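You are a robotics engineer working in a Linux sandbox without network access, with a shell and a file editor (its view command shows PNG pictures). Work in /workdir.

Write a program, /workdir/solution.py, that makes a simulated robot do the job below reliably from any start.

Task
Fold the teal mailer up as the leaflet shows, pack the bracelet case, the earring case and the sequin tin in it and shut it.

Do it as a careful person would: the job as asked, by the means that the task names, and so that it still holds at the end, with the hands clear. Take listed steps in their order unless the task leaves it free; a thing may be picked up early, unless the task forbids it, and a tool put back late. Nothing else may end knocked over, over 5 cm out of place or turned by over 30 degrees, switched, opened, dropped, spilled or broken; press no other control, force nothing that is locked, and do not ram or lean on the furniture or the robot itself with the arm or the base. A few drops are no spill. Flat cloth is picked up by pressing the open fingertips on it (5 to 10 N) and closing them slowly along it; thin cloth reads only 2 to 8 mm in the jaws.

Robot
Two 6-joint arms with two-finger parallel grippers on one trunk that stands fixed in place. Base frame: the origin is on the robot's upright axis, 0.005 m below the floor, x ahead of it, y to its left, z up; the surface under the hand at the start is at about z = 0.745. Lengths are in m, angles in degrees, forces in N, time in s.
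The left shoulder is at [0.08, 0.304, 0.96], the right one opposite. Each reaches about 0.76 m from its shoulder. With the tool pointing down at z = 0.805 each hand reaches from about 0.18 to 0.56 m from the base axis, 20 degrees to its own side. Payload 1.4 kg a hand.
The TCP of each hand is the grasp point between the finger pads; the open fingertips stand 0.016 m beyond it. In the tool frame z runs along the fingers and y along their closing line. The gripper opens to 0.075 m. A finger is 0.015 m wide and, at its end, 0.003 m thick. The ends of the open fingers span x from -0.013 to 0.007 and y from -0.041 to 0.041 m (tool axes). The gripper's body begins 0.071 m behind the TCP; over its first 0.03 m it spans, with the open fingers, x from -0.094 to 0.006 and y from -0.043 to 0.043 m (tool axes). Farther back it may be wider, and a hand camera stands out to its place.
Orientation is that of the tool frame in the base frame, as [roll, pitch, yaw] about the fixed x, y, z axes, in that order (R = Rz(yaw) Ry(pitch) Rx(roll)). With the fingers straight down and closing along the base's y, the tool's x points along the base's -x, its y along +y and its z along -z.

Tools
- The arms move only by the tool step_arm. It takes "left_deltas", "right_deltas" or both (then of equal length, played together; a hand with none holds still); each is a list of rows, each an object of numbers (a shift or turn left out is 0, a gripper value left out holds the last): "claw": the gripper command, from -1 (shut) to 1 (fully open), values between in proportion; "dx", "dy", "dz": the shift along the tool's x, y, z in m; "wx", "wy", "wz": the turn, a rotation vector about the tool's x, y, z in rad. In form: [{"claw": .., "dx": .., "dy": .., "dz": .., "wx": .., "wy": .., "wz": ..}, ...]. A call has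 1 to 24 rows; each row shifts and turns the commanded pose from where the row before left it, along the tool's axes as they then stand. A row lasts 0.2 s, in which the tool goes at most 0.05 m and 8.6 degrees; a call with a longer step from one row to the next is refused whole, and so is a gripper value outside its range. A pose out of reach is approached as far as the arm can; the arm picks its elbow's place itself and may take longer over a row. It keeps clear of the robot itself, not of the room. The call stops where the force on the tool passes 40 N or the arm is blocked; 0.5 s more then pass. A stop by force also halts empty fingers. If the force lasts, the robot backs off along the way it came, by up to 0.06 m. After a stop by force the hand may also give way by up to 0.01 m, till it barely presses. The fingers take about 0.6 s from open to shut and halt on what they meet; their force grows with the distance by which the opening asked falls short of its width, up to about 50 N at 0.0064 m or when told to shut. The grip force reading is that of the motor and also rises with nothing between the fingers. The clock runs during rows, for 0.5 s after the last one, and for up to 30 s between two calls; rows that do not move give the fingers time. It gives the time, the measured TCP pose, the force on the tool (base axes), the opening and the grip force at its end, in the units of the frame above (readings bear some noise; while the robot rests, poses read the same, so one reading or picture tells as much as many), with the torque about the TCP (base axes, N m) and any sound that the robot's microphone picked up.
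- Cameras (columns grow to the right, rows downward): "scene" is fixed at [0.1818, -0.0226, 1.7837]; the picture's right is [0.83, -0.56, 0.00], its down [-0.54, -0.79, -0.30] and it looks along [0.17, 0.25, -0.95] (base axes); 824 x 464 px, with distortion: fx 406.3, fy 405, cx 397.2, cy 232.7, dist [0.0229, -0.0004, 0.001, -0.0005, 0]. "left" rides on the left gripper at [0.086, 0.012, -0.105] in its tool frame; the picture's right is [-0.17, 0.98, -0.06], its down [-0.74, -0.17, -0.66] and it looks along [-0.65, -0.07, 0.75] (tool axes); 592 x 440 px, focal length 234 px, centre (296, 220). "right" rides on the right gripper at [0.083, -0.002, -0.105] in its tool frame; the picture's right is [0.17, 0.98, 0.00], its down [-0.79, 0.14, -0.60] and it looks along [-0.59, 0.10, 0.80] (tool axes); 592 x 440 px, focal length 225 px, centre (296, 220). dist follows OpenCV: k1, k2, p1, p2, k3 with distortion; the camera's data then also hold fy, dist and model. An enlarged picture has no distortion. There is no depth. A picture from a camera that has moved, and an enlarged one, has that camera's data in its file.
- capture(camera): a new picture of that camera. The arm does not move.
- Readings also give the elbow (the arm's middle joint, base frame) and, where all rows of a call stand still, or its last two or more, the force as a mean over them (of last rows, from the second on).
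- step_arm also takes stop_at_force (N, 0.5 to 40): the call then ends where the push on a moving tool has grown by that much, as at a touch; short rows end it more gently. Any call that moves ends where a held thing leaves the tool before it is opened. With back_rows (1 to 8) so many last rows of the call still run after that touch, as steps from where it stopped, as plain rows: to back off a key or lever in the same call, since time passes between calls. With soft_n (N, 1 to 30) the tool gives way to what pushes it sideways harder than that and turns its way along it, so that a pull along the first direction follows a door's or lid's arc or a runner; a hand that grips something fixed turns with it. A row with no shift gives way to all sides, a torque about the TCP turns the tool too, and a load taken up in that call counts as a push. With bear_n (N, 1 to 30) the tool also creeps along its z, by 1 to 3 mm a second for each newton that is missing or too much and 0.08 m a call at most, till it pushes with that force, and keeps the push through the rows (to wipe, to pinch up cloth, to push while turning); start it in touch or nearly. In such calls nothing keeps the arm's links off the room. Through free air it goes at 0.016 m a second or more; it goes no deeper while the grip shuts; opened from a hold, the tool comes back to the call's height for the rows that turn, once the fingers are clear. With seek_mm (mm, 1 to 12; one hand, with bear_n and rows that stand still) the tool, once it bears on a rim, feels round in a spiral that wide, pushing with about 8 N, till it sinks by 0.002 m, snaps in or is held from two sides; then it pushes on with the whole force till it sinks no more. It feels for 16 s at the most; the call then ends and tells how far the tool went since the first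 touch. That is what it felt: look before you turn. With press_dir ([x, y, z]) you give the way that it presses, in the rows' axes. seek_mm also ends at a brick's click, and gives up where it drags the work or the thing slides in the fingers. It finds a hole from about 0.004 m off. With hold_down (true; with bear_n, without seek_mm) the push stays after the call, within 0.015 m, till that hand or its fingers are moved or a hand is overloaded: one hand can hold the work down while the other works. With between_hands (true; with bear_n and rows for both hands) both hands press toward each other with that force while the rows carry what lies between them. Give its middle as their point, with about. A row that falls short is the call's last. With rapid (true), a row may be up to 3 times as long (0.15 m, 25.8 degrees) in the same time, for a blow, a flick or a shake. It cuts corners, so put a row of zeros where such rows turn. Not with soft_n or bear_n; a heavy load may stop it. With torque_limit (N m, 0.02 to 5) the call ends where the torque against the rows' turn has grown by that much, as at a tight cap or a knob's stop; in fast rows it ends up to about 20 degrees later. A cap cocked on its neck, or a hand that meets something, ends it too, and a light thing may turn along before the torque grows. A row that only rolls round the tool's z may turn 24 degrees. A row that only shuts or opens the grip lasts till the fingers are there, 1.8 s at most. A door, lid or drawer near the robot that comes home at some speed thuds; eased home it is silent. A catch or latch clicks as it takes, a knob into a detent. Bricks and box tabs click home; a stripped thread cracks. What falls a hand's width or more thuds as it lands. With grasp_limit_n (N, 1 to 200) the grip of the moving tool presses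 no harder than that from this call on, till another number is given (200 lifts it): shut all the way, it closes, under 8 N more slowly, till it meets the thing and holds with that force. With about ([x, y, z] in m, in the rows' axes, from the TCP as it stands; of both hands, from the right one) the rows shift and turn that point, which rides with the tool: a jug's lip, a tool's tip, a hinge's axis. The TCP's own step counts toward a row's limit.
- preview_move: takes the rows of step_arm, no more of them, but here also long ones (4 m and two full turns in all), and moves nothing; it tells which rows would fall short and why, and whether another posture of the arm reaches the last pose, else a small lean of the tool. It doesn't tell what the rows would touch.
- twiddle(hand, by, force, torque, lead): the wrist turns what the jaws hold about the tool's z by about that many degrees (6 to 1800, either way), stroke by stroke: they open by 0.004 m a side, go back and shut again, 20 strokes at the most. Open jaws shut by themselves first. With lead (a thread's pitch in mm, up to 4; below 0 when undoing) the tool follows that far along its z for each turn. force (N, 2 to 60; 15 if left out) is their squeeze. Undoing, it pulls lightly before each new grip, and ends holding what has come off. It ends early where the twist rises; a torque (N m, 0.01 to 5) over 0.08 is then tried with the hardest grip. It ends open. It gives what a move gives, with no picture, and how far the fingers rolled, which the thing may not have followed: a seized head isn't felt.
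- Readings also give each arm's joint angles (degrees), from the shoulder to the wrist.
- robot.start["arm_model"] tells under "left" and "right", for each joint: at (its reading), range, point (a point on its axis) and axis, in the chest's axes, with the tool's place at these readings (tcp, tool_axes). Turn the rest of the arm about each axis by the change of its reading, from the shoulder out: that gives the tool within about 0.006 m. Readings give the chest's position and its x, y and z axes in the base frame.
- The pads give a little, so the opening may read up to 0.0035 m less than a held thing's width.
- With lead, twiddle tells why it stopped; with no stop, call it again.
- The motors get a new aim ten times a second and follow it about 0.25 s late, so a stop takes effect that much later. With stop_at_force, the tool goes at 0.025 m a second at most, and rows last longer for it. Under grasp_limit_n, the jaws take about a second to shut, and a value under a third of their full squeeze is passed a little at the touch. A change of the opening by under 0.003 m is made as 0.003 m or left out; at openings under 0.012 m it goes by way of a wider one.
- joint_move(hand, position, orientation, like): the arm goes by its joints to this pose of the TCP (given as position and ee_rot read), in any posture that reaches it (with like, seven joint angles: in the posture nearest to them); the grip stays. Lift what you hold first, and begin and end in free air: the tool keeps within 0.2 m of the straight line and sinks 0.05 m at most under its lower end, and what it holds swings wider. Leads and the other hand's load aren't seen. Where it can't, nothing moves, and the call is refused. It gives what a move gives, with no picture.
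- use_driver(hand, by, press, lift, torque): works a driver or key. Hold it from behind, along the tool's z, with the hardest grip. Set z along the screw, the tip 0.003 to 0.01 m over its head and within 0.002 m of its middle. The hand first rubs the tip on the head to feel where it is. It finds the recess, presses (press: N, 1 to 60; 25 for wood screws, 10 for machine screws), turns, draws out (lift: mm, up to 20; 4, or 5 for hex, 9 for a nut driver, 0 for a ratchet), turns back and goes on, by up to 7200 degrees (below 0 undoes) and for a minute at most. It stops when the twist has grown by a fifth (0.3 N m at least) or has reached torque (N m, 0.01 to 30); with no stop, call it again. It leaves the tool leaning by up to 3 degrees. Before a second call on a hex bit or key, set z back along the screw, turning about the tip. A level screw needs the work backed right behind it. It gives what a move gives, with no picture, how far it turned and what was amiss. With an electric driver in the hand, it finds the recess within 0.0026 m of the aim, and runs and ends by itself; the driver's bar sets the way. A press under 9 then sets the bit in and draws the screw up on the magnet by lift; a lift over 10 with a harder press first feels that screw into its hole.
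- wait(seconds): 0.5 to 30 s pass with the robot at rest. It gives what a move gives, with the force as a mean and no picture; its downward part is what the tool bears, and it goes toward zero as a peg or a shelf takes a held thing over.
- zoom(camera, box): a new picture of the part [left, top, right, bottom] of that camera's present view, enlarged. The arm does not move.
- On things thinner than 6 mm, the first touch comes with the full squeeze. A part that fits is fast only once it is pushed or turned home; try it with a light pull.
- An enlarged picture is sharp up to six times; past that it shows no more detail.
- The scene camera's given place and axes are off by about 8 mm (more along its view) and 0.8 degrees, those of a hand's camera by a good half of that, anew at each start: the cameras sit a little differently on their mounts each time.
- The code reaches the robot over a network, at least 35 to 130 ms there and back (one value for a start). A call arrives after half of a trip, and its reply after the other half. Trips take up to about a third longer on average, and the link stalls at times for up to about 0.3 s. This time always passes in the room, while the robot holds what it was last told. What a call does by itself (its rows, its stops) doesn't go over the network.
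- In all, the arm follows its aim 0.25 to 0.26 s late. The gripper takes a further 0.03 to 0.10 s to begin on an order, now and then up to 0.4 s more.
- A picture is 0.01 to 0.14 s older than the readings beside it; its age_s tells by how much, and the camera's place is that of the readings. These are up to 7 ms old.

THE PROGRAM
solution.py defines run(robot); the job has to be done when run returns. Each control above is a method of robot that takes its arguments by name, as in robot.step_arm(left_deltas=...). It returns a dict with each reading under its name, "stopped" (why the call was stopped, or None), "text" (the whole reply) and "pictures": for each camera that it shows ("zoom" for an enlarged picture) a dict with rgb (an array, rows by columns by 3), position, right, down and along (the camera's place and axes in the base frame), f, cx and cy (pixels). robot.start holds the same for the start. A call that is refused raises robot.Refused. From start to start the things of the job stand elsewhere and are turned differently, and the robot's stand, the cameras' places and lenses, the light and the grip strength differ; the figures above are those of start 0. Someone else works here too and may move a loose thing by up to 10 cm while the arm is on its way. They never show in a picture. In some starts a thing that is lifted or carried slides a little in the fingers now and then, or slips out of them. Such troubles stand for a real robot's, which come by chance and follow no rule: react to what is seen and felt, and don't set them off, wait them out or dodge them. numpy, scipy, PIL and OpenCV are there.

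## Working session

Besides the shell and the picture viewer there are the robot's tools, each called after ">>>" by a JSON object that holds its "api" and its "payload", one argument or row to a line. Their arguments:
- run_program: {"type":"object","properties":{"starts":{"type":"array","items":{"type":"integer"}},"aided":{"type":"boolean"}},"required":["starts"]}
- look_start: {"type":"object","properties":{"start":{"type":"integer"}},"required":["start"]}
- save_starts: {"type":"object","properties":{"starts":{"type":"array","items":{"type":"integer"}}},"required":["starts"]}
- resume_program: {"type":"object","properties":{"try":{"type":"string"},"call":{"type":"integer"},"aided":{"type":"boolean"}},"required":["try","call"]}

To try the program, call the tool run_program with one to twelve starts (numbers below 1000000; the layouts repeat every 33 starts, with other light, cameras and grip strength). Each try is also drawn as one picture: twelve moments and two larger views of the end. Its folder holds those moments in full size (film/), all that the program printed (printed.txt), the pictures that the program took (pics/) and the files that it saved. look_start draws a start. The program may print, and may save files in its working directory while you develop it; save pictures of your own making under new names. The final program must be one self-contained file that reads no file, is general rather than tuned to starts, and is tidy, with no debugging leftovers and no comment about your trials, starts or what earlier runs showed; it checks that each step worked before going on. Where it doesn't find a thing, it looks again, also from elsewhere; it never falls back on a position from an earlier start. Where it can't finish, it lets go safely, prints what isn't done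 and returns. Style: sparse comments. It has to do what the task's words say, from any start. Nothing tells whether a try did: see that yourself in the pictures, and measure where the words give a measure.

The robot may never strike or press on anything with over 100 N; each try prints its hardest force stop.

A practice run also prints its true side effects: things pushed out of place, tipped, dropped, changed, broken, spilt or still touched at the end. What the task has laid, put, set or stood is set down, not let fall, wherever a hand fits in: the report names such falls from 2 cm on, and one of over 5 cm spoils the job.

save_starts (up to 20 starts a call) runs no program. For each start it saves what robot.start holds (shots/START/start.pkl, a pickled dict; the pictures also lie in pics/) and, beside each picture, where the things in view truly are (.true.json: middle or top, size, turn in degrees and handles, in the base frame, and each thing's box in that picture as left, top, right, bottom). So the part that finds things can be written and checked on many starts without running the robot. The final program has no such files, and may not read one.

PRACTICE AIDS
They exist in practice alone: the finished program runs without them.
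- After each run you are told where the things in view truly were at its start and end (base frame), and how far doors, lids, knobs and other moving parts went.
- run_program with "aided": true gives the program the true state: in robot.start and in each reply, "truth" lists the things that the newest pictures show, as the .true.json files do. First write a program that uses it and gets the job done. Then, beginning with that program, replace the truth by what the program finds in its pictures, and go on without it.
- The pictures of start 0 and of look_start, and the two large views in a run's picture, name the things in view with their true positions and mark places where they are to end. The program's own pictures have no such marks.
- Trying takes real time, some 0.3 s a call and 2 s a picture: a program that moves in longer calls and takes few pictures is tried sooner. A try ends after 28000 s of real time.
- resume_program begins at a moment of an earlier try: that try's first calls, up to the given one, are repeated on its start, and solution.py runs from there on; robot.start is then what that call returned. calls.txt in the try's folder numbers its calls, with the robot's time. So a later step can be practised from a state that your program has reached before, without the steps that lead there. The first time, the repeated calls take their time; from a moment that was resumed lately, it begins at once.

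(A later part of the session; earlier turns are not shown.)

```bash
cd /workdir; wc -l src/*.py; sed -n 1,260p src/e_job.py
```

```text
   415 src/a_arm.py
   109 src/b_model.py
   340 src/c_sight.py
   394 src/d_plan.py
   851 src/e_job.py
  2109 total


# --------------------------------------------------------------------- job

SIDEWAYS = (380, 180, 5)
# Views of the blank for calibration: roll, lean ahead and aside, distance ahead, height.
OUTLOOKS = [(-80, -10, 0, 0, 100), (-30, -30, 20, 40, 130), (0, 0, 0, -20, 85), (30, -25, -20, 80, 120),
            (80, -15, 0, 0, 100)]
# Poses and openings in which a hand holds the left outer wall down.
HOLDS = [(frame(attitude(180, -28), (-135, -14, 2)), 70), (frame(attitude(0, -5, -3), (-148, 26, 2)), 50),
         (frame(attitude(180, -25), (-146, 31, 2)), 38)]
FRONT_HOLDS = [(-52, 180, -18), (-52, 180, -30)]
# Each thing's place in the mailer, and the hand's camera side, tilt to the front and range of leans there.
SLOTS = {
    "bracelet case": (0, 30, 0, 20, (8, 24)),
    "earring case": (31, -20, 270, 0, (12, 22)),
    "sequin tin": (-32, -20, 270, 0, (12, 22)),
}
LOCKED = dict(front=89.5, back=89.5, front_ear=89.6, back_ear=89.6, outer=89.7, top=77, inner=102.3)
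SPARE = 22
SWUNG, TUCKED = 116, 120


class Job(Planner):
    def __init__(self, robot):
        super().__init__(robot)
        self.surveyed, self.latched, self.seated, self.packed = False, set(), set(), set()
        self.packer = self.stance = self.board_home = None

    def survey(self):
        """Find the blank, then use its known outline to learn how the arms and cameras truly stand."""
        views = [self.scene_view(doubt=(10, 0.8))]
        try:
            self.box = self.find_blank(views[0])
        finally:
            self.map_room(views)
        shots = []
        for arm in (self.left, self.right):
            self.park(self.other(arm))
            aim = carry(self.box, [40 + 40 * arm.sign, 0, 0])
            for roll, ahead, aside, distance, height in OUTLOOKS:
                points = [(distance - short, 0, height) for short in range(0, 500, 20)]
                poses = frame(turn(Z, arm.bearing(aim)), aim) @ frame(attitude(180 + roll, ahead, aside), points)
                self.travel(arm, poses[np.argmax(np.minimum(arm.ease(poses), 3))], OPEN)
                shots.append((arm, arm.q, self.hand_view(arm, (10, 3))))
            views.append(self.scene_view(doubt=(10, 0.8)))
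        self.park(self.right)
        views.append(self.scene_view(doubt=(10, 0.8)))
        if np.any(apart(self.box, self.find_blank(views[-1])) > [10, 3]):
            raise Trouble("the mailer has moved")
        self.calibrate(shots)
        close = self.scene_view(carry(self.box, SKIN), (10, 0.8))
        fit = Fit([close], self.box, self.angles, FLAT)
        change = self.box @ invert(fit.box) @ fit.cameras[0] @ invert(close.pose)
        self.scene_error = change @ self.scene_error
        for view in views:
            view.pose = change @ view.pose
        self.map_room(views)
        self.board_home, self.surveyed = self.board, True

    def find_blank(self, view):
        rough = find_mailer(view, self.box, self.angles, range(-180, 180, 4))
        if rough is None:
            raise Trouble("the mailer is not in sight")
        return Fit([view], rough, self.angles, FLAT).box

    def map_room(self, views):
        self.things = {}
        self.note_board(views)
        self.room = Room(views, self.box, self.board, self.things)
        self.right_limit = min([-300] + [pose[1, 3] - 130 for pose in self.things.values()])

    def note_board(self, views):
        seen = [self.things[name] for name in THINGS.keys() - self.packed if self.note_thing(name, views)]
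        points = [pose[:3, 3] for pose in seen + [self.board] * self.surveyed]
        board = find_board(views[-1], points, self.box[2, 3] + 4)
        self.board = board @ level(0, 0, 180 * (board[1, 1] < 0))
        if self.surveyed:
            self.room.set_out(self.board, self.things)

    def sight(self, shots):
        """Each hand camera's pose in the blank's axes, from those of its views that show the blank well."""
        sightings = []
        for arm, q, view in shots:
            view.pose = arm.tip(q) @ arm.eye
            fit = Fit([view], self.box, self.angles, 1.5 * FLAT)
            if fit.matched > 60 and fit.share > 0.7:
                sightings.append((arm, q, invert(fit.box) @ fit.cameras[0]))
        if min(sum(arm is seer for seer, _, _ in sightings) for arm in self.arms.values()) < 3:
            raise Trouble("the hand cameras do not see the mailer well enough")
        return sightings

    def calibrate(self, shots):
        """Fit each joint's offset, each hand camera's seat and the blank's pose to the hands' views."""
        box, eyes = self.box, {arm: arm.eye for arm in self.arms.values()}
        doubt = np.r_[25, 25, 12, 3, ([0.85] * 4 + [2.3] * 2 + [3] * 3 + [0.3] * 3) * 2]

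        def misfit(state, sightings):
            self.box = box @ level(*state[:2], state[3], state[2])
            for (arm, eye), own in zip(eyes.items(), state[4:].reshape(2, 12)):
                arm.offset, arm.eye = own[:6].copy(), eye @ nudge(own[6:])
            errors = [invert(arm.tip(q)) @ self.box @ camera @ invert(arm.eye) for arm, q, camera in sightings]
            return np.concatenate([np.r_[error[:3, 3] / 0.7, np.degrees(rotvec(error[:3, :3])) / 0.2]
                                   for error in errors] + [state / doubt])

        for _ in range(3):
            errors = partial(misfit, sightings=self.sight(shots))
            errors(least_squares(errors, 0 * doubt, x_scale=doubt, loss="soft_l1").x)

    def note_thing(self, name, views, support=BOARD):
        """Take the best patch on the table for the thing, favouring one near where it was last seen."""
        def doubt(error, pose):
            return error + length(pose[:2, 3] - self.things.get(name, pose)[:2, 3]) / 100

        height = self.box[2, 3] - HALF_CARD + support
        found = [(error, pose) for view in views for error, pose in find_thing(view, name, height)
                 if error < 4.5 and (not self.room or self.room.depth(pose[:3, 3]) > -15)]
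        if found:
            self.things[name] = min(found, key=lambda patch: doubt(*patch))[1]
        return bool(found)

    def room_to_board(self, shift=0.0):
        """How far the blank would be from the board's own place, after moving so far away from it."""
        card = carry(self.box, EDGE) + shift * self.board_home[:3, 1]
        return clearance(cKDTree(carry(self.board_home, BOARD_SKIN)), card).min()

    def board_shift(self):
        return carry(invert(self.board_home), self.board[:3, 3])[1]

    def free_blank(self):
        """Draw the blank clear of the board. A board that lies on it comes along, and is pushed back."""
        if self.room_to_board() < 8:
            shift = next(shift for shift in range(0, 600, 5) if self.room_to_board(shift) > 25)
            boxes = frame(origin=np.outer(np.linspace(0, shift, 4), self.board_home[:3, 1])) @ self.box
            min(self.grips(), key=lambda grip: self.strain(grip[1], boxes).max())[0](boxes)
        else:
            self.push_board_back()
        self.stand_clear()
        self.note_board([self.scene_view()])

    def push_board_back(self):
        def keys(camera, lean):
            return [invert(self.box) @ board @ frame(attitude(camera, 0, lean), (0, BOARD_HALF[1] + off, height))
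                    for board, off, height in ((self.board, 30, 70), (self.board, 30, -1), (self.board_home, 10, -1))]

        def plan(camera, lean, hold, _):
            return {self.right: keys(camera, lean), self.left: [hold, moved(hold, z=60)]}

        variants = [(abs(lean) / 5, "right", camera, lean, *hold)
                    for camera, lean, hold in product((90, -90), (0, -10, 10), HOLDS)]
        camera, lean, hold, gap = self.station(plan, variants, place_of(self.box), moves=0)
        above, begin, end = self.box @ keys(camera, lean)
        self.approach((self.right, invert(self.box) @ above, OPEN), (self.left, moved(hold, z=60), gap))
        self.press_on(self.left, hold, 22)
        self.steer(Path(self.right).line(moved(begin, z=12), 12))
        self.steer(Path(self.right).line(begin, 3).stay(2, force=-Z).line(end, 5), tries=3)
        self.play(Path(self.right).unload().shift(*(10 * self.board_home[:3, 1]), rows=2).shift(z=70))
        self.lift_off(self.left, 50)
        self.look(self.left)

    def lift_flap(self, side, flap, places, roll, home=None):
        """Start a flat flap: press down inside its hinge and outside its edge, squeeze, and roll inward."""
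        _, hinge, outward, outline = PANELS.get(flap) or PANELS["right " + flap]
        self.side = side
        before = self.angle(flap)
        width = (max(np.array(outline) @ outward[:2]) - hinge) * cos(before)
        wide = min(width + 14, OPEN)

        def pose(camera, along, height, lean, gap=width + 6):
            point = (hinge - 7) * outward + along * np.cross(Z, outward) + height * Z
            return straddle(point, attitude(heading(outward) + camera, *(-lean * outward[:2])), gap, outward)

        def plan(arm, camera, along, roll):
            return {arm: [pose(camera, along, *key) for key in ((2, -4), (45, -4), (2, roll))]}

        variants = [(short / 2, side, arm, camera, along, roll - short)
                    for arm, camera, along, short in product(self.arms.values(), (90, -90), places, (0, 7, 14))]
        arm, camera, along, roll = self.station(plan, variants, home or place_of(self.box))
        pose = partial(pose, camera, along)
        self.approach((arm, pose(45, -4, wide), wide))
        self.steer(self.path(arm).line(pose(12, -4, wide), 10), within=1.5, tries=3)
        self.play(self.path(arm).line(pose(2, -4, wide), 3).stay().stay(4, force=-25 * Z))
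        with suppress(Slipped):
            for lean in np.arange(-4, 6, 1.2):
                self.play(self.path(arm).line(pose(2, lean, wide)).jaws(width - 2).stay(), grasp_limit_n=13)
                self.report_grip(arm, lean, width)
                if self.opening(arm) > width + 1.5:
                    break
                self.play(self.path(arm).jaws(wide))
            else:
                raise Trouble("the fingers do not catch the flap")
            path = self.path(arm).line(pose(2, lean + 4), rows=8).line(pose(2, max(8, lean + 5)), rows=2)
            for lean in np.linspace(8, roll, 7)[1:]:
                path.line(pose(2, lean), 30)
            path.stay(2).line(pose(2, roll - 18), rows=3)
            self.play(path.line(pose(2, roll - 18, OPEN), rows=2, gap=OPEN, force=-8 * Z))
        self.play(self.path(arm).line(pose(10, 0, OPEN), rows=5, gap=OPEN, relax=True).shift(z=55), grasp_limit_n=200)
        self.expect(12, **{flap: max(before, 15)})
        self.look(arm)

    def on_wall(self, wall, u, angle, lean, tilt, reach):
        """A pose with the shut fingertips on the outside of the front or back wall."""
        way = PANELS[wall][2][1]
        outside = np.interp(angle, [100, 150], [4, 1.5]) + max(0, 10 * sin(67 - angle))
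        point = self.spot(wall, u, way * (61.5 + np.interp(angle, [84, 110], [reach, 50])), outside, **{wall: angle})
        return frame(turn(X, -way * lean) @ attitude(0, tilt), point)

    def crease(self, arm, wall, pose, goal=156):
        """Press a wall far down over the floor, and let it rise slowly so that it stays upright."""
        way = PANELS[wall][2][1]
        for count in range(14):
            _, v, z = carry(invert(self.box), arm.tip()[:3, 3])
            angle, force = heading([way * v - 61.5, z]), 14 + min(0.6 * count, 4)
            if count and angle > goal - 2:
                break
            self.play(self.path(arm).line(pose(np.clip(angle + 3, 143, goal)), rows=5,
                                          force=-force * (0.15 * way * Y + Z)))
        path = self.path(arm).line(pose(148), rows=5, force=(0, -way, -3))
        for angle in (135, 120, 108, 98, 90, 83, 76, 68):
            path.line(pose(angle), rows=3, relax=True)
        self.play(path.shift(0, 40 * way, 40))
        self.expect(8, **{wall: 88})
        self.expect(15, **{f"{side} {wall} ear": -25 for side in SIGN})

    def raise_back(self):
        """Swing the lid up by its tuck flap, so that the back wall stays half raised, then push the wall over."""
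        def under_tuck(angle, radius=212):
            return frame(turn(X, -40) @ attitude(0, 15), turn(X, angle) @ [30, radius, 0] + 61.5 * Y)

        def pose(angle):
            return self.on_wall("back", 30, angle, np.interp(angle, [88, 140], [40, 28]), 12, 62)

        def behind(angle):
            _, v, z = (turn(X, min(angle, 80) - 88) - np.eye(3)) @ [0, 48, 150]
            return moved(pose(84), 0, v + max(-52 - z, 0), max(z, -52))

        def plan(arm):
            keys = [under_tuck(9, 262), under_tuck(1), under_tuck(60), under_tuck(SWUNG)] * flat
            return {arm: [*keys, behind(50), pose(84), pose(156)], self.other(arm): [hold, moved(hold, z=70)]}

        flat, hold = int(self.angle("back") < 40), frame(turn(X, 48) @ attitude(0), (30, -40, 2))
        arm, = self.station(plan, [(0, side, arm) for side, arm in self.arms.items()], SIDEWAYS)
        holder = self.other(arm)
        start = heading(self.spot("lid", 0, 243.9)[1:] - [61.5, 0]) + 1
        first = under_tuck(max(start - 10, 9), 262) if flat else moved(behind(self.angle("back")), 0, 40, 25)
        self.approach((arm, first, NARROW), (holder, moved(hold, z=70), 8))
        self.press_on(holder, hold, 14)
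        if flat:
            self.steer(self.path(arm).line(under_tuck(max(start - 3, 1), 255), 10), within=1, tries=3)
            self.steer(self.path(arm).line(under_tuck(max(start - 3, 1), 222), 5))
            for angle in start + (SWUNG - start) * np.linspace(0, 1, 15)[1:] ** 1.5:
                self.follow(arm, [under_tuck(angle, np.interp(angle, [10, 60], [222, 212]))], step=12)
            path = self.path(arm)
            for angle in np.linspace(SWUNG, 42, 20):
                path.line(under_tuck(angle), relax=True)
            self.play(path)
            self.expect(10, back=52)
            self.look(arm)
        if self.angle("back") >= 40:
            self.steer(self.path(arm).line(behind(self.angle("back"))))
```

```bash
cd /workdir; sed -n 260,560p src/e_job.py
```

```text
            self.steer(self.path(arm).line(behind(self.angle("back"))))
            self.follow(arm, map(behind, np.arange(self.angle("back"), 80, 10)[1:]))
            self.follow(arm, map(pose, np.linspace(84, 137, 7)), step=8)
            self.crease(arm, "back", pose)
            self.expect(10, lid=-8)
        self.lift_off(holder)
        self.look(holder, unsure=["back", "lid"])

    def raise_front(self):
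        def on_wall(lean, tilt, angle):
            return self.on_wall("front", -22, angle, max(lean, np.interp(angle, [80, 140], [38, 30])), tilt, 53)

        def plan(arm, pose, hold, _):
            return {arm: [moved(pose(30), 0, -25, 40), moved(pose(30), y=-15), pose(90), pose(156)],
                    self.other(arm): [hold, moved(hold, z=60)]}

        stances = [(0, 30, 5), (3, 44, 5), (3, 30, 18), (6, 44, 18)]
        arm, pose, hold, gap = self.station(plan, [
            (cost, side, arm, partial(on_wall, *stance), *hold)
            for side, arm, (cost, *stance), hold in product(SIGN, self.arms.values(), stances, HOLDS[1:])])
        holder = self.other(arm)
        self.approach((arm, moved(pose(self.angle("front")), 0, -25, 40), NARROW), (holder, moved(hold, z=60), gap))
        self.press_on(holder, hold, 22)
        begin = self.angle("front")
        self.steer(self.path(arm).line(moved(pose(begin), y=-15), 10), within=1, tries=3)
        self.follow(arm, map(pose, np.linspace(begin + 3, 137, int((137 - begin) / 9))))
        self.crease(arm, "front", pose)
        self.lift_off(holder, 50)
        self.look(arm, holder, unsure=["front"])

    def fold_ear(self, side, end):
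        """Turn an ear in, with the other hand holding the far outer wall down."""
        arm = self.arms[side]
        holder = self.other(arm)

        def entry(pose, skew):
            begin = self.angle(end + "_ear")
            return moved(pose(begin), 33, 28, 65) if end == "back" else pose(begin, None, 60, skew)

        def plan(hold, _, pose, skew):
            keys = [pose(angle) for angle in np.linspace(self.angle(end + "_ear") + skew, 160, 6)]
            keys += [self.off_back_ear()] * (end == "back")
            return {arm: [entry(pose, skew), *keys], holder: [hold, moved(hold, z=60)]}

        variants = [(0, side, *hold, self.on_back_ear, 0) for hold in HOLDS[:2]]
        if end == "front":
            variants = [((skew + lean - 15) / 16, side, *hold, partial(self.on_front_ear, lean), skew)
                        for hold, lean, skew in product(HOLDS[:2], (15, 30), (0, 14, 28, 40))]
        hold, gap, pose, skew = self.station(plan, variants)
        self.approach((arm, entry(pose, skew), NARROW if end == "back" else 45), (holder, moved(hold, z=60), gap))
        self.press_on(holder, hold, 22)
        self.push_back_ear(arm) if end == "back" else self.turn_front_ear(arm, pose, skew)
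        self.expect(12, **{end + "_ear": 84})
        self.lift_off(holder, 50)
        self.look(arm, holder, unsure=[end + "_ear"])

    def on_back_ear(self, angle):
        marks = [0, 30, 55, 78, 95, 115, 160]
        stance = [np.interp(angle, marks, values) for values in (
            [-90, -92, -95, -75, -40, -18, -5], [40, 40, 36, 27, 25, 25, 25], [-8, -16, -28, -36, -32, -25, -24])]
        wall = np.interp(angle, [0, 40], [self.angle("back"), 83])
        return frame(attitude(*stance), self.spot("back_ear", 140.3, 75.5, 6, back_ear=angle, back=wall))

    def off_back_ear(self):
        return moved(self.on_back_ear(65), 30, -20, 80)

    def push_back_ear(self, arm):
        pose, begin = self.on_back_ear, self.angle("back_ear")
        self.steer(self.path(arm).line(moved(pose(begin), 8, 28, 3), 12))
        self.follow(arm, map(pose, [*np.linspace(begin + 5, 158, int((158 - begin) / 15)), 158]))
        path = self.path(arm)
        for angle in (140, 125, 110, 98, 88, 78, 65):
            path.line(pose(angle), rows=2, relax=True)
        self.play(path.line(self.off_back_ear()))

    def on_front_ear(self, lean, angle, wall=84, above=0, skew=0):
        wall = wall or self.angle("front")
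        return frame(turn(X, 90 - wall) @ turn(Z, angle + skew) @ attitude(180, -lean),
                     self.spot("front_ear", 133.3, -96.5 - above, front_ear=angle, front=wall))

    def turn_front_ear(self, arm, pose, skew):
        begin = self.angle("front_ear")
        self.steer(self.path(arm).line(pose(begin, None, 35, skew)))
        self.steer(self.path(arm).line(pose(begin, None, 0, skew), 10))
        self.clamp(self.path(arm).stay(gap=16).line(pose(begin + skew, None), rows=4, gap=0), 15)
        for angles in np.split(np.linspace(begin + skew, 160, 19)[1:], 3):
            path = self.path(arm)
            for angle in angles:
                path.line(pose(angle))
            self.steer(path, tries=1)
        path = self.path(arm)
        for angle in np.linspace(160, 90, 14):
            path.line(pose(angle, 85), relax=True)
        self.play(path.stay(3, gap=30))
        self.play(self.path(arm).line(pose(90, 85, 55)), grasp_limit_n=200)

    def on_inner(self, outer, inner, slope, reach, outside=0):
        """The pose in which the jaws hold the inner wall by its faces."""
        return frame(turn(Y, 90 - slope) @ self.stance,
                     self.spot("inner", 168 + reach, -14, outside, outer=outer, top=0, inner=inner))

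    def astride(self, outer, bend, lean):
        """The pose and opening with one finger on the outer wall and one on the inner wall."""
        top = np.interp(bend, [80, 150, 165, 180], [45, 85, 85, 62])
        point = self.spot("inner", 212, -18, 1.5, outer=90, top=top, inner=bend - top)
        gap = (100.5 - point[0]) / cos(lean)
        pose = straddle(point, turn(Y, lean) @ self.stance, gap, X)
        return about(98.2 * X, turn(Y, 90 - outer)) @ pose, gap

    def fold_side(self, side):
        """Raise a side wall and roll its inner wall over the ears till the tabs click into the floor."""
        arm = self.arms[side]
        holder = self.other(arm)

        def plan(way, tilt):
            self.stance = attitude(270, 0, -tilt)
            grip = self.on_inner(0, 20, 50, 46)
            return {arm: [self.on_ear(80), backed(grip, 60), grip, self.on_inner(97, 7, 104, 46), self.on_top(10, 106),
                          self.astride(45, 95, 7)[0], self.astride(90, 150, -6)[0]],
                    holder: self.front_keys(*way)}

        way, tilt = self.station(plan, [(abs(tilt - 20) / 12, side, way, tilt)
                                        for way, tilt in product(FRONT_HOLDS, (10, 20, 32))])
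        self.stance = attitude(270, 0, -tilt)
        flat = self.angle("outer") < 25
        first = backed(self.on_ear(self.angle("back")) if flat else self.astride(45, 95, 7)[0], 60)
        self.approach((arm, first, 24), (holder, self.over_front(*way), 32))
        self.take_front(holder, *way)
        self.play(self.path(holder).stay(3, force=-16 * Z))
        if flat:
            self.square_back(arm)
            self.raise_side(arm)
            self.crease_top(arm)
        elif self.bend < 50:
            self.travel(arm, placed(self.axes, self.on_top(self.angle("outer"), self.bend - 5, 100)), 28)
            self.crease_top(arm)
        self.lock_side(arm, holder)

    @property
    def bend(self):
        return self.angle("top") + self.angle("inner")

    def on_ear(self, wall):
        return frame(self.stance, self.spot("back_ear", 138, 98, back=wall))

    def square_back(self, arm):
        """Pull the back wall upright by its ear, which has to fit under the side wall's top."""
        self.steer(self.path(arm).line(self.on_ear(self.angle("back")), 10))
        self.clamp(self.path(arm), 20)
        self.play(self.path(arm).line(self.on_ear(91), rows=6, force=(0, -1, -3)).stay(3))
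        self.play(self.path(arm).unload().jaws(20).back(50), grasp_limit_n=200)
        self.expect(5, back=86)

    def on_top(self, outer, top, reach=0):
        return frame(turn(Y, 90 - outer - top) @ self.stance, self.spot("top", 159 + reach, -14, outer=outer, top=top))

    def raise_side(self, arm):
        reach = np.interp(self.bend, [12, 28], [54, 42])
        slack = (62 - reach) * sin(max(50 - self.bend, 0))
        around = self.on_inner(self.angle("outer"), self.bend, 50, reach, slack / 2 - 2)
        self.travel(arm, placed(self.axes, backed(around, 50)), 24)
        self.steer(self.path(arm).line(backed(around, 28), 12), within=1.5, tries=3)
        self.steer(self.path(arm).line(around, 7))
        self.clamp(self.path(arm).stay(gap=slack + 2).line(self.on_inner(8, 42, 50, reach), rows=5, gap=0), 20)
        for outer in np.linspace(18, 97, 8):
            slope = np.interp(outer, [8, 40, 97], [50, 75, 104])
            self.follow(arm, [self.on_inner(outer, slope - outer, slope, reach)])
        path = self.path(arm)
        for outer in (85, 70, 55, 45):
            path.line(self.on_inner(outer, 15, outer + 15, reach), relax=True)
        self.play(path.stay(2, gap=28), grasp_limit_n=200)
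        self.expect(10, outer=43, inner=15)
        self.look(arm)

    def crease_top(self, arm):
        """Clamp the inner wall together with the narrow top, so that only the top's outer crease can bend."""
        begin = self.angle("outer"), self.bend - 5
        self.steer(self.path(arm).line(self.on_top(*begin, 13), 8), within=2)
        self.steer(self.path(arm).line(self.on_top(*begin), 4), within=1, tries=3)
        self.clamp(self.path(arm), 200)
        self.follow(arm, [self.on_top(*angles) for angles in np.linspace(begin, (10, 106), 7)[1:]])
        path = self.path(arm)
        for angles in np.linspace((10, 106), (50, 55), 5)[1:]:
            path.line(self.on_top(*angles), rows=2, relax=True)
        self.play(path.stay(2, gap=24).line(self.on_top(50, 55, 90)).shift(40))
        self.expect(10, outer=45, top=55, inner=10)

    def on_side(self, lean, height):
        return frame(turn(Y, -lean) @ self.stance, (95.5, -18, height))

    def lock_side(self, arm, holder):
        pose, gap = self.astride(self.angle("outer") - 6, 95, 7)
        self.travel(arm, placed(self.axes, backed(pose, 50)), gap + 6)
        self.look(arm)
        begin = self.angle("outer")
        pose, gap = self.astride(begin - 6, 95, 7)
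        self.steer(self.path(arm).line(backed(pose, 20)))
        self.play(self.path(arm).line(pose, 7))
        for outer in np.linspace(begin + 8, 90, 4):
            pose, gap = self.astride(outer, 90, np.interp(outer, [begin, 90], [9, 18]))
            self.follow(arm, [pose], gap=gap)
        self.clicked = False
        path = self.path(arm)
        for bend in (105, 120, 135, 150, 160, 170, 180):
            pose, gap = self.astride(90, bend, np.interp(bend, [90, 150, 180], [18, -6, 0]))
            path.line(pose, rows=2, gap=gap - 2, force=-3 * sin(bend) * Z)
        self.play(path.stay(3, gap=0), grasp_limit_n=35)
        path = self.path(holder).unload().stay(3, gap=max(holder.gap, 35))
        self.play(path.shift(z=105 - path.pose[2, 3]))
        self.expect(12, outer=90, top=76, inner=103)
        self.park(holder)
        if not self.clicked:
            self.play(self.path(arm).stay(2, gap=15, relax=True).line(self.on_side(0, 48), rows=4).stay(2))
            self.play(self.path(arm).jaws(0))
        for lean in (6, 12, 18, 24):
            if not self.clicked:
                self.play(self.path(arm).line(self.on_side(lean, 47), rows=4, force=-12 * Z).stay(2))
        # Jaws that squeeze without leaning would lever the tabs out again, so they open first.
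        self.play(self.path(arm).stay(2, gap=24).stay(3, gap=48))
        path = self.path(arm).unload(2)
        self.play(path.shift(z=95 - path.pose[2, 3], step=14), grasp_limit_n=200)
        self.doubt[:3] = 12, 12, 5
        self.expect(1, **LOCKED)
        if self.clicked:
            self.latched.add(self.side)
        self.look(arm, unsure=["outer"])
        if self.locked(self.side):
            self.fix(**LOCKED)

    def seat_side(self, side):
        """Press on a locked wall's top, so that its tabs go all the way home."""
        def pose(camera, tilt, height):
            return frame(turn(X, tilt) @ attitude(camera), (92.5, -8, height))

        def plan(arm, *stance):
            return {arm: [pose(*stance, 64), pose(*stance, 120)]}

        arm, *stance = self.station(plan, [(0, side, *way) for way in product(self.arms.values(), (0, 180), (10, 20))])
        self.approach((arm, pose(*stance, 110), NARROW))
        self.steer(self.path(arm).line(pose(*stance, 78), 10))
        self.press_on(arm, pose(*stance, 64), 19)
        missed = apart(arm.tip(), arm.tip(arm.goal))[0] > 12
        self.lift_off(arm, 45)
        self.fix(top=87, inner=92.5)
        self.look(arm)
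        if not missed:
            self.seated.add(side)

    def locked(self, side):
        return side in self.latched and self.angles[side + " outer"] > 80

    def seek(self, name):
        """Look for a thing from above, and then with the hands' cameras from several places."""
        self.stand_clear()
        whole = self.scene_view()
        self.note_board([whole])
        near = self.things.get(name, self.board)[:3, 3]
        if self.note_thing(name, [self.scene_view(near + 170 * COMPASS)]) or self.note_thing(name, [whole]):
            return
        for x, y in sorted(product((330, 470), range(-300, 401, 175)), key=lambda place: length(place - near[:2])):
            arm = self.left if y > 0 else self.right
            point = np.array([x, y, self.box[2, 3] + 200])
            self.park(self.other(arm))
            with suppress(Trouble):
                self.travel(arm, frame(turn(Z, arm.bearing(point)) @ attitude(180, -15), point))
                if self.note_thing(name, [self.hand_view(arm)]):
                    return
        raise Trouble(f"the {name} is not in sight")

    def lies_inside(self, name):
        return np.all(np.abs(carry(invert(self.box), self.things[name][:3, 3])[:2]) < [90, 60])

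    def grasp(self, arm, name):
        """The best way to grip a thing where it lies: its cost, the pose in the thing's axes, and the lean."""
        _, width, period, _ = THINGS[name]
        span = SLOTS[name][-1]
        yaws, leans = (values.ravel() for values in np.meshgrid(range(0, 360, period), range(-40, 41, 4)))
        grips = frame(turn(Z, yaws) @ turn(Y, leans) @ attitude(0), np.outer(2.5 + 7 * np.abs(sin(leans)), Z))
        poses = self.things[name] @ grips
        near = [carry(pose, rim(other)) for other, pose in self.things.items() if other != name]
        tall = self.room.fixed[self.room.fixed[:, 2] > self.box[2, 3] + 15]
        obstacles = cKDTree(np.vstack([*near, tall, carry(self.box, skin(self.angles))]))
        room = clearance(obstacles, arm.balls(arm.inverse(poses), width + SPARE), RADII).min(-1)
        cost = (lack(arm.ease(poses), 3) + lack(arm.ease(moved(poses, z=70)), 3) / 20 + lack(room, 8) / 2
                + (leans - np.clip(leans, *span)) ** 2 / 20 + np.abs(leans - 15) / 50)
        # Each new attempt favours another side.
        best = np.argmin(cost + bool(self.failed) * cos(heading(poses[:, :2, 0].T) - 140 * len(self.failed)))
        return cost[best], grips[best], leans[best]

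    def slot(self, name, lean):
        """The hand's pose when a thing, gripped at that lean, touches the mailer's floor."""
        long, width, *_ = THINGS[name]
        u, v, camera, tilt, span = SLOTS[name]
        slant = abs(lean - np.clip(lean, *span))
        height = 4.5 + width / 2 * sin(tilt) + min(long / 2 * sin(slant), 8)
        return frame(turn(X, tilt) @ turn(Z, camera) @ attitude(0, np.clip(lean, *span)), (u, v, height))

    def pack(self, name):
        """Put a thing in its place. The hand that packs the first thing packs them all."""
        def plan(arm):
            slot = self.slot(name, self.grasp(arm, name)[2])
```

```bash
cd /workdir; sed -n 560,860p src/e_job.py
```

```text
            slot = self.slot(name, self.grasp(arm, name)[2])
            return {arm: [slot, moved(slot, z=60)]}

        def cost(arm):
            return sum(self.grasp(arm, thing)[0] for thing in self.things) if not self.packed else 0

        self.seek(name)
        if not self.lies_inside(name):
            arms = [self.packer] if self.packer and self.packed else self.arms.values()
            least = min(map(cost, arms))
            self.packer, = self.station(plan, [(cost(arm) - least, arm.name, arm) for arm in arms])
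            self.bring(self.packer, name)
            self.look(self.packer)
            self.stand_clear(self.packer)
            area = np.vstack([pose[:3, 3] + 170 * COMPASS for pose in (self.box, self.things[name])])
            if self.note_thing(name, [self.scene_view(area)]) and not self.lies_inside(name):
                raise Trouble(f"the {name} is not in the mailer")
        self.packed.add(name)
        del self.things[name]
        self.room.set_out(self.board, self.things)

    def bring(self, arm, name):
        pose, lean = self.pick_up(arm, name)
        slot = self.slot(name, lean)
        try:
            self.play(Path(arm).line(moved(pose, z=70), 12))
            self.travel(arm, placed(self.axes, moved(slot, y=-6, z=85)), bulk=25)
            self.confirm(arm)
            self.check_grip(arm, name)
            self.set_down(arm, name, placed(self.axes, moved(slot, y=-6)), placed(self.axes, slot))
        except Trouble:
            if arm.gap == 0:
                self.check_grip(arm, name)
                self.play(Path(arm).shift(z=max(0, pose[2, 3] + 85 - arm.tip()[2, 3])))
                self.travel(arm, moved(pose, z=70), bulk=25)
                self.set_down(arm, name, pose, pose)
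            raise

    def pick_up(self, arm, name):
        """Grip a thing, feeling with the fingertips whether it lies on the board or on the table."""
        self.park(self.other(arm))
        self.travel(arm, moved(self.things[name] @ self.grasp(arm, name)[1], z=70), THINGS[name][1] + SPARE)
        if not self.note_thing(name, [self.hand_view(arm)]):
            raise Trouble(f"the {name} is not in sight")
        _, grip, lean = self.grasp(arm, name)
        pose = self.things[name] @ grip
        self.travel(arm, moved(pose, z=60))
        self.steer(Path(arm).line(moved(pose, z=25), 12), within=1.5, tries=3)
        view = self.hand_view(arm)

        def over_thing(support):
            if not self.note_thing(name, [view], support) or length((self.things[name] - pose)[:2, 3]) > 15:
                raise Trouble(f"the {name} has moved")
            return frame(pose[:3, :3], carry(self.things[name], grip[:3, 3]))

        pose = over_thing(BOARD)
        self.play(Path(arm).line(moved(pose, z=20)).line(moved(pose, z=-BOARD - 3), 4).stay(3, force=-3 * Z))
        above = (arm.tip() - pose)[2, 3]
        if above > 7:
            raise Trouble(f"the fingers do not get round the {name}")
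        pose = over_thing(np.clip(BOARD + above + 2.5, -2, BOARD + 4))
        self.steer(Path(arm).line(pose, rows=3, force=0 * Z), within=2)
        self.play(Path(arm).jaws(0).stay(2), grasp_limit_n=12)
        self.check_grip(arm, name)
        return pose, lean

    def check_grip(self, arm, name):
        if abs(self.opening(arm) - THINGS[name][1]) > 6:
            raise Trouble(f"the {name} is not in the jaws")

    def set_down(self, arm, name, landing, end):
        self.steer(Path(arm).line(moved(landing, z=70)), within=1.5)
        self.steer(Path(arm).line(moved(landing, z=20), 10), within=1.5)
        self.play(Path(arm).line(landing, 4).line(end, 3).stay(2))
        self.play(Path(arm).jaws(THINGS[name][1] + 8))
        self.play(Path(arm).back(14, step=5).shift(z=75, step=12), grasp_limit_n=200)

    def on_wing(self, angle):
        """The pose in which the jaws hold a wing by its faces; they close askew on a flat one."""
        tilt = self.angle("back") + self.angle("lid") - 90
        return frame(turn(X, tilt) @ turn(Z, -max(angle, 24)) @ attitude(0, 50), self.spot("wing", 123, 196, wing=angle))

    def astride_wing(self, angle, outside=0):
        """The pose and opening with one finger on a wing and one behind the lid."""
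        outside += np.interp(angle, [0, 90, 160], [9, 5.5, 2.7])
        lid = self.angle("lid") + np.interp(angle, [40, 65, 100], [0, 5, 2])
        gap = 40 * sin(angle) - outside * cos(angle) + HALF_CARD + np.interp(angle, [30, 80, 105, 135], [0, 12, 12, 0])
        gap = max(gap, NARROW)
        stance = turn(X, lid + np.interp(angle, [20, 70], [16, 3])) @ attitude(180, 42)
        return straddle(self.spot("wing", 127.3, 179.5, outside, wing=angle, lid=lid), stance, gap, Y), gap

    def fold_wing(self, side):
        """Turn a wing forward and pinch it onto the lid, while the other hand holds the front wall."""
        arm = self.arms[side]
        holder = self.other(arm)

        def plan(way):
            grips = [backed(self.on_wing(0), 50), self.on_wing(0), self.on_wing(80)]
            return {arm: grips + [self.beside_wing(40), *(self.astride_wing(angle)[0] for angle in (40, 110, 178))],
                    holder: self.front_keys(*way)}

        way, = self.station(plan, [(0, side, way) for way in FRONT_HOLDS])
        flat = self.angle("wing") < 30
        first = backed(self.on_wing(self.angle("wing")), 50) if flat else self.beside_wing(self.angle("wing"))
        self.approach((arm, first, 40), (holder, self.over_front(*way), 32))
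        self.take_front(holder, *way)
        self.play(self.path(holder).stay(3, force=-16 * Z))
        if flat:
            self.turn_wing(arm)
        self.pinch_wing(arm)
        self.leave_front(holder, *way)
        self.look(arm, unsure=["wing"])

    def turn_wing(self, arm):
        self.steer(self.path(arm).line(self.on_wing(self.angle("wing")), 10))
        self.clamp(self.path(arm).stay(gap=16).line(self.on_wing(24), rows=4, gap=0), 20)
        self.follow(arm, map(self.on_wing, (42, 60, 78)))
        path = self.path(arm).line(self.on_wing(60), rows=4, relax=True).line(self.on_wing(40), rows=4)
        self.play(path.jaws(24).back(50), grasp_limit_n=200)
        self.expect(10, wing=38)

    def beside_wing(self, angle):
        return moved(self.astride_wing(angle, 14)[0], x=30)

    def pinch_wing(self, arm):
        gap = self.astride_wing(self.angle("wing"), 14)[1]
        self.travel(arm, placed(self.axes, self.beside_wing(self.angle("wing"))), gap)
        self.look(arm)
        begin = self.angle("wing")
        pose, gap = self.astride_wing(begin, 14)
        self.steer(self.path(arm).line(pose, 12, gap=gap))
        for angles in np.split(np.linspace(begin, 178, 13)[1:], 6):
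            path = self.path(arm)
            for angle in angles:
                pose, gap = self.astride_wing(angle)
                path.line(pose, gap=gap, force=-1.5 * (sin(angle) * X + max(0, cos(angle)) * Y))
            self.steer(path, tries=1, grasp_limit_n=30)
        path = self.path(arm).jaws(0).stay(2)
        for angle in np.linspace(178, 70, 12)[1:]:
            pose, gap = self.astride_wing(angle)
            path.line(pose, rows=2, gap=gap, relax=True)
        self.play(path.shift(50))
        self.play(self.path(arm).shift(0, -60, 20), grasp_limit_n=200)
        self.expect(10, wing=92)

    def fold_tuck(self):
        """Tip the tuck flap forward in the throat of the open jaws. It stays springy, which holds the lid shut."""
        def throat(angle, above=0, ahead=0):
            begin = min(self.angle("tuck"), 50)
            lid, lean = np.interp(angle, [begin, 70], [self.angle("lid"), -10]), np.interp(angle, [begin, 60], [8, 21])
            point = self.spot("tuck", 45, 300, tuck=angle, lid=lid) - (2 + ahead) * Y
            return backed(straddle(point, turn(X, lean) @ attitude(0), OPEN, Y), above - 87)

        def plan(arm):
            over = throat(20, 38, 25)
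            return {arm: [moved(over, x=150), over, throat(115), throat(50, 97)]}

        arm, = self.station(plan, [(0, side, arm) for side, arm in self.arms.items()])
        self.approach((arm, moved(throat(self.angle("tuck"), 38, 25), x=150), OPEN))
        begin = self.angle("tuck")
        self.steer(self.path(arm).line(throat(begin, 38, 25)).line(throat(begin, 10, 3), 10))
        path = self.path(arm)
        for angle in np.linspace(begin + 20, 118, 7):
            path.line(throat(angle), rows=4, force=(0, 0.5, -4))
        for angle in np.linspace(118, 50, 8)[1:]:
            path.line(throat(angle), rows=2, relax=True)
        self.play(path.line(throat(50, 97)))
        self.expect(12, tuck=52)
        self.look(arm)

    def astride_tuck(self, lid, tuck=TUCKED, outside=0, behind=0):
        """The pose and opening with one finger on the tuck flap and one behind the lid."""
        point = self.spot("tuck", 20, 289, 1.5 + outside, tuck=tuck, lid=lid)
        hinge = self.spot("lid", 20, 243.9, HALF_CARD, lid=lid) - point
        lean = turn(X, np.interp(lid + tuck, [85, 112, 125, 145, 168, 188], [18, 8, 8, 18, 18, 38]))
        _, jaws, up = lean.T
        normal = turn(X, self.angle("back") + lid) @ Z
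        gap = behind + max(hinge @ jaws, hinge @ normal / (jaws @ normal) if hinge @ up > 0 else 0)
        return straddle(point, lean @ attitude(0), min(gap, OPEN), Y), min(gap, OPEN)

    def on_lid(self, lid, lean, gap):
        """The pose with the rear fingertip on the lid."""
        return straddle(self.spot("lid", 20, 200, HALF_CARD, lid=lid), turn(X, lean) @ attitude(0), gap, -Y)

    def shut(self):
        """Swing the lid down with the tuck flap pinched in, let the flap out behind the front wall, and press."""
        inside = self.angle("lid") > 60 and self.angle("tuck") > 80

        def entry():
            if inside:
                return moved(self.on_lid(self.angle("lid"), 0, 68), z=40), 68
            return self.astride_tuck(self.angle("lid"), self.angle("tuck"), 18, 14)

        def plan(arm):
            return {arm: [entry()[0], *(self.astride_tuck(lid)[0] for lid in (0, 40, 70)), self.on_lid(90, 0, 68)]}

        arm, = self.station(plan, [(0, side, arm) for side, arm in self.arms.items()])
        self.approach((arm, *entry()))
        pose, gap = entry()
        self.steer(self.path(arm).line(pose, gap=gap), within=1.5)
        if not inside:
            self.tuck_in(arm)
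        self.play(self.path(arm).line(self.on_lid(90, 0, 68), rows=8).stay(4, force=-9 * Z).stay(2))
        self.play(self.path(arm).unload().back(12, rows=8).shift(z=80))
        self.expect(10, lid=89, tuck=88)
        self.look(arm, unsure=["lid"])

    def tuck_in(self, arm):
        def go(lid, tuck=TUCKED, behind=0, tries=1):
            pose, gap = self.astride_tuck(lid, tuck, 0, behind)
            if self.steer(self.path(arm).line(pose, rows=3, gap=gap, force=-3 * Z), 2.5, tries, gain=0.5) > 16 > lid / 2:
                raise Trouble("a finger is caught on the lid's crease")
            return gap

        begin = self.angle("lid"), self.angle("tuck")
        pinched = np.clip(50, begin[0], begin[0] + 10)
        for angles in np.linspace(begin, (pinched, TUCKED), 5)[1:-1]:
            go(*angles, behind=14)
        go(pinched, behind=12, tries=3)
        for lid in np.linspace(pinched, 70, 8):
            gap = go(lid)
        path = self.path(arm)
        for lid, lean, gap in ((70, 30, gap), (70, 22, gap), (71, 14, gap + 4), (73, 7, gap + 10), (76, 0, 68)):
            path.line(self.on_lid(lid, lean, gap), rows=3, gap=gap)
        self.play(path)

    def steps(self):
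        """Each step's name, its work, the test that it is done, and the hinges that it turns."""
        def folding(name, hinge, angle, work, *arguments):
            return name, partial(work, *arguments), lambda: self.angles[hinge] >= angle, [hinge]

        yield "find the mailer", self.survey, lambda: self.surveyed, []
        yield "free the blank", self.free_blank, lambda: self.room_to_board() >= 8 and self.board_shift() < 20, []
        yield folding("start the front wall", "front", STARTED + 1, self.lift_flap, "right", "front", (-35, 35), 52)
        for side in SIGN:
            yield folding(f"start the {side} wall", side + " inner", 14, self.lift_flap, side, "inner", (0,), 52)
        yield folding("start the tuck flap", "tuck", 14, self.lift_flap, "right", "tuck", (-25, 25), 38, SIDEWAYS)
        yield folding("raise the back wall", "back", 80, self.raise_back)
        yield folding("raise the front wall", "front", 80, self.raise_front)
        for side, end in product(("right", "left"), ("back", "front")):
            yield folding(f"turn the {side} {end} ear in", f"{side} {end} ear", 70, self.fold_ear, side, end)
        for side in ("right", "left"):
            yield f"lock the {side} wall", partial(self.fold_side, side), partial(self.locked, side), [side + " outer"]
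        for side in ("right", "left"):
            yield f"press the {side} wall home", partial(self.seat_side, side), lambda side=side: side in self.seated, []
        for name in THINGS:
            yield f"pack the {name}", partial(self.pack, name), lambda name=name: name in self.packed, []
        for side in ("right", "left"):
            yield folding(f"fold the {side} wing", side + " wing", 84, self.fold_wing, side)
        yield folding("fold the tuck flap", "tuck", 42, self.fold_tuck)
        yield folding("shut the lid", "lid", 85, self.shut)

    def let_go(self):
        """Open the jaws a little, draw the hands back and park them."""
        for arm in self.arms.values():
            with suppress(Trouble):
                gap = np.clip(self.opening(arm) + 12, arm.gap, OPEN)
                self.play(Path(arm).unload().jaws(gap), grasp_limit_n=200)
                if length((arm.tip() - self.rest(arm))[:3, 3]) > 50:
                    self.play(Path(arm).back(25, step=8).shift(z=50))
        for arm in self.arms.values():
            with suppress(Trouble):
                self.park(arm)

    def recover(self, hinges):
        self.let_go()
        if self.surveyed:
            self.doubt = np.maximum(self.doubt, 2.5 * self.drift)
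            with suppress(Trouble):
                self.look(unsure=hinges, around=130)
            if self.things:
                self.note_board([self.scene_view()])

    def attempt(self, name, work, done, hinges):
        self.failed = []
        while len(self.failed) < 8 and not done():
            try:
                work()
            except Trouble as trouble:
                print(f"While trying to {name}: {trouble}.")
                self.recover(hinges)
            self.failed.append(self.chosen)
        return done()


def run(robot):
    job = Job(robot)
    steps = list(job.steps())
    while steps and job.attempt(*steps[0]):
        steps.pop(0)
    job.let_go()
    print("Not done: " + ", ".join(name for name, *_ in steps) + "." if steps else "The mailer is packed and shut.")
```

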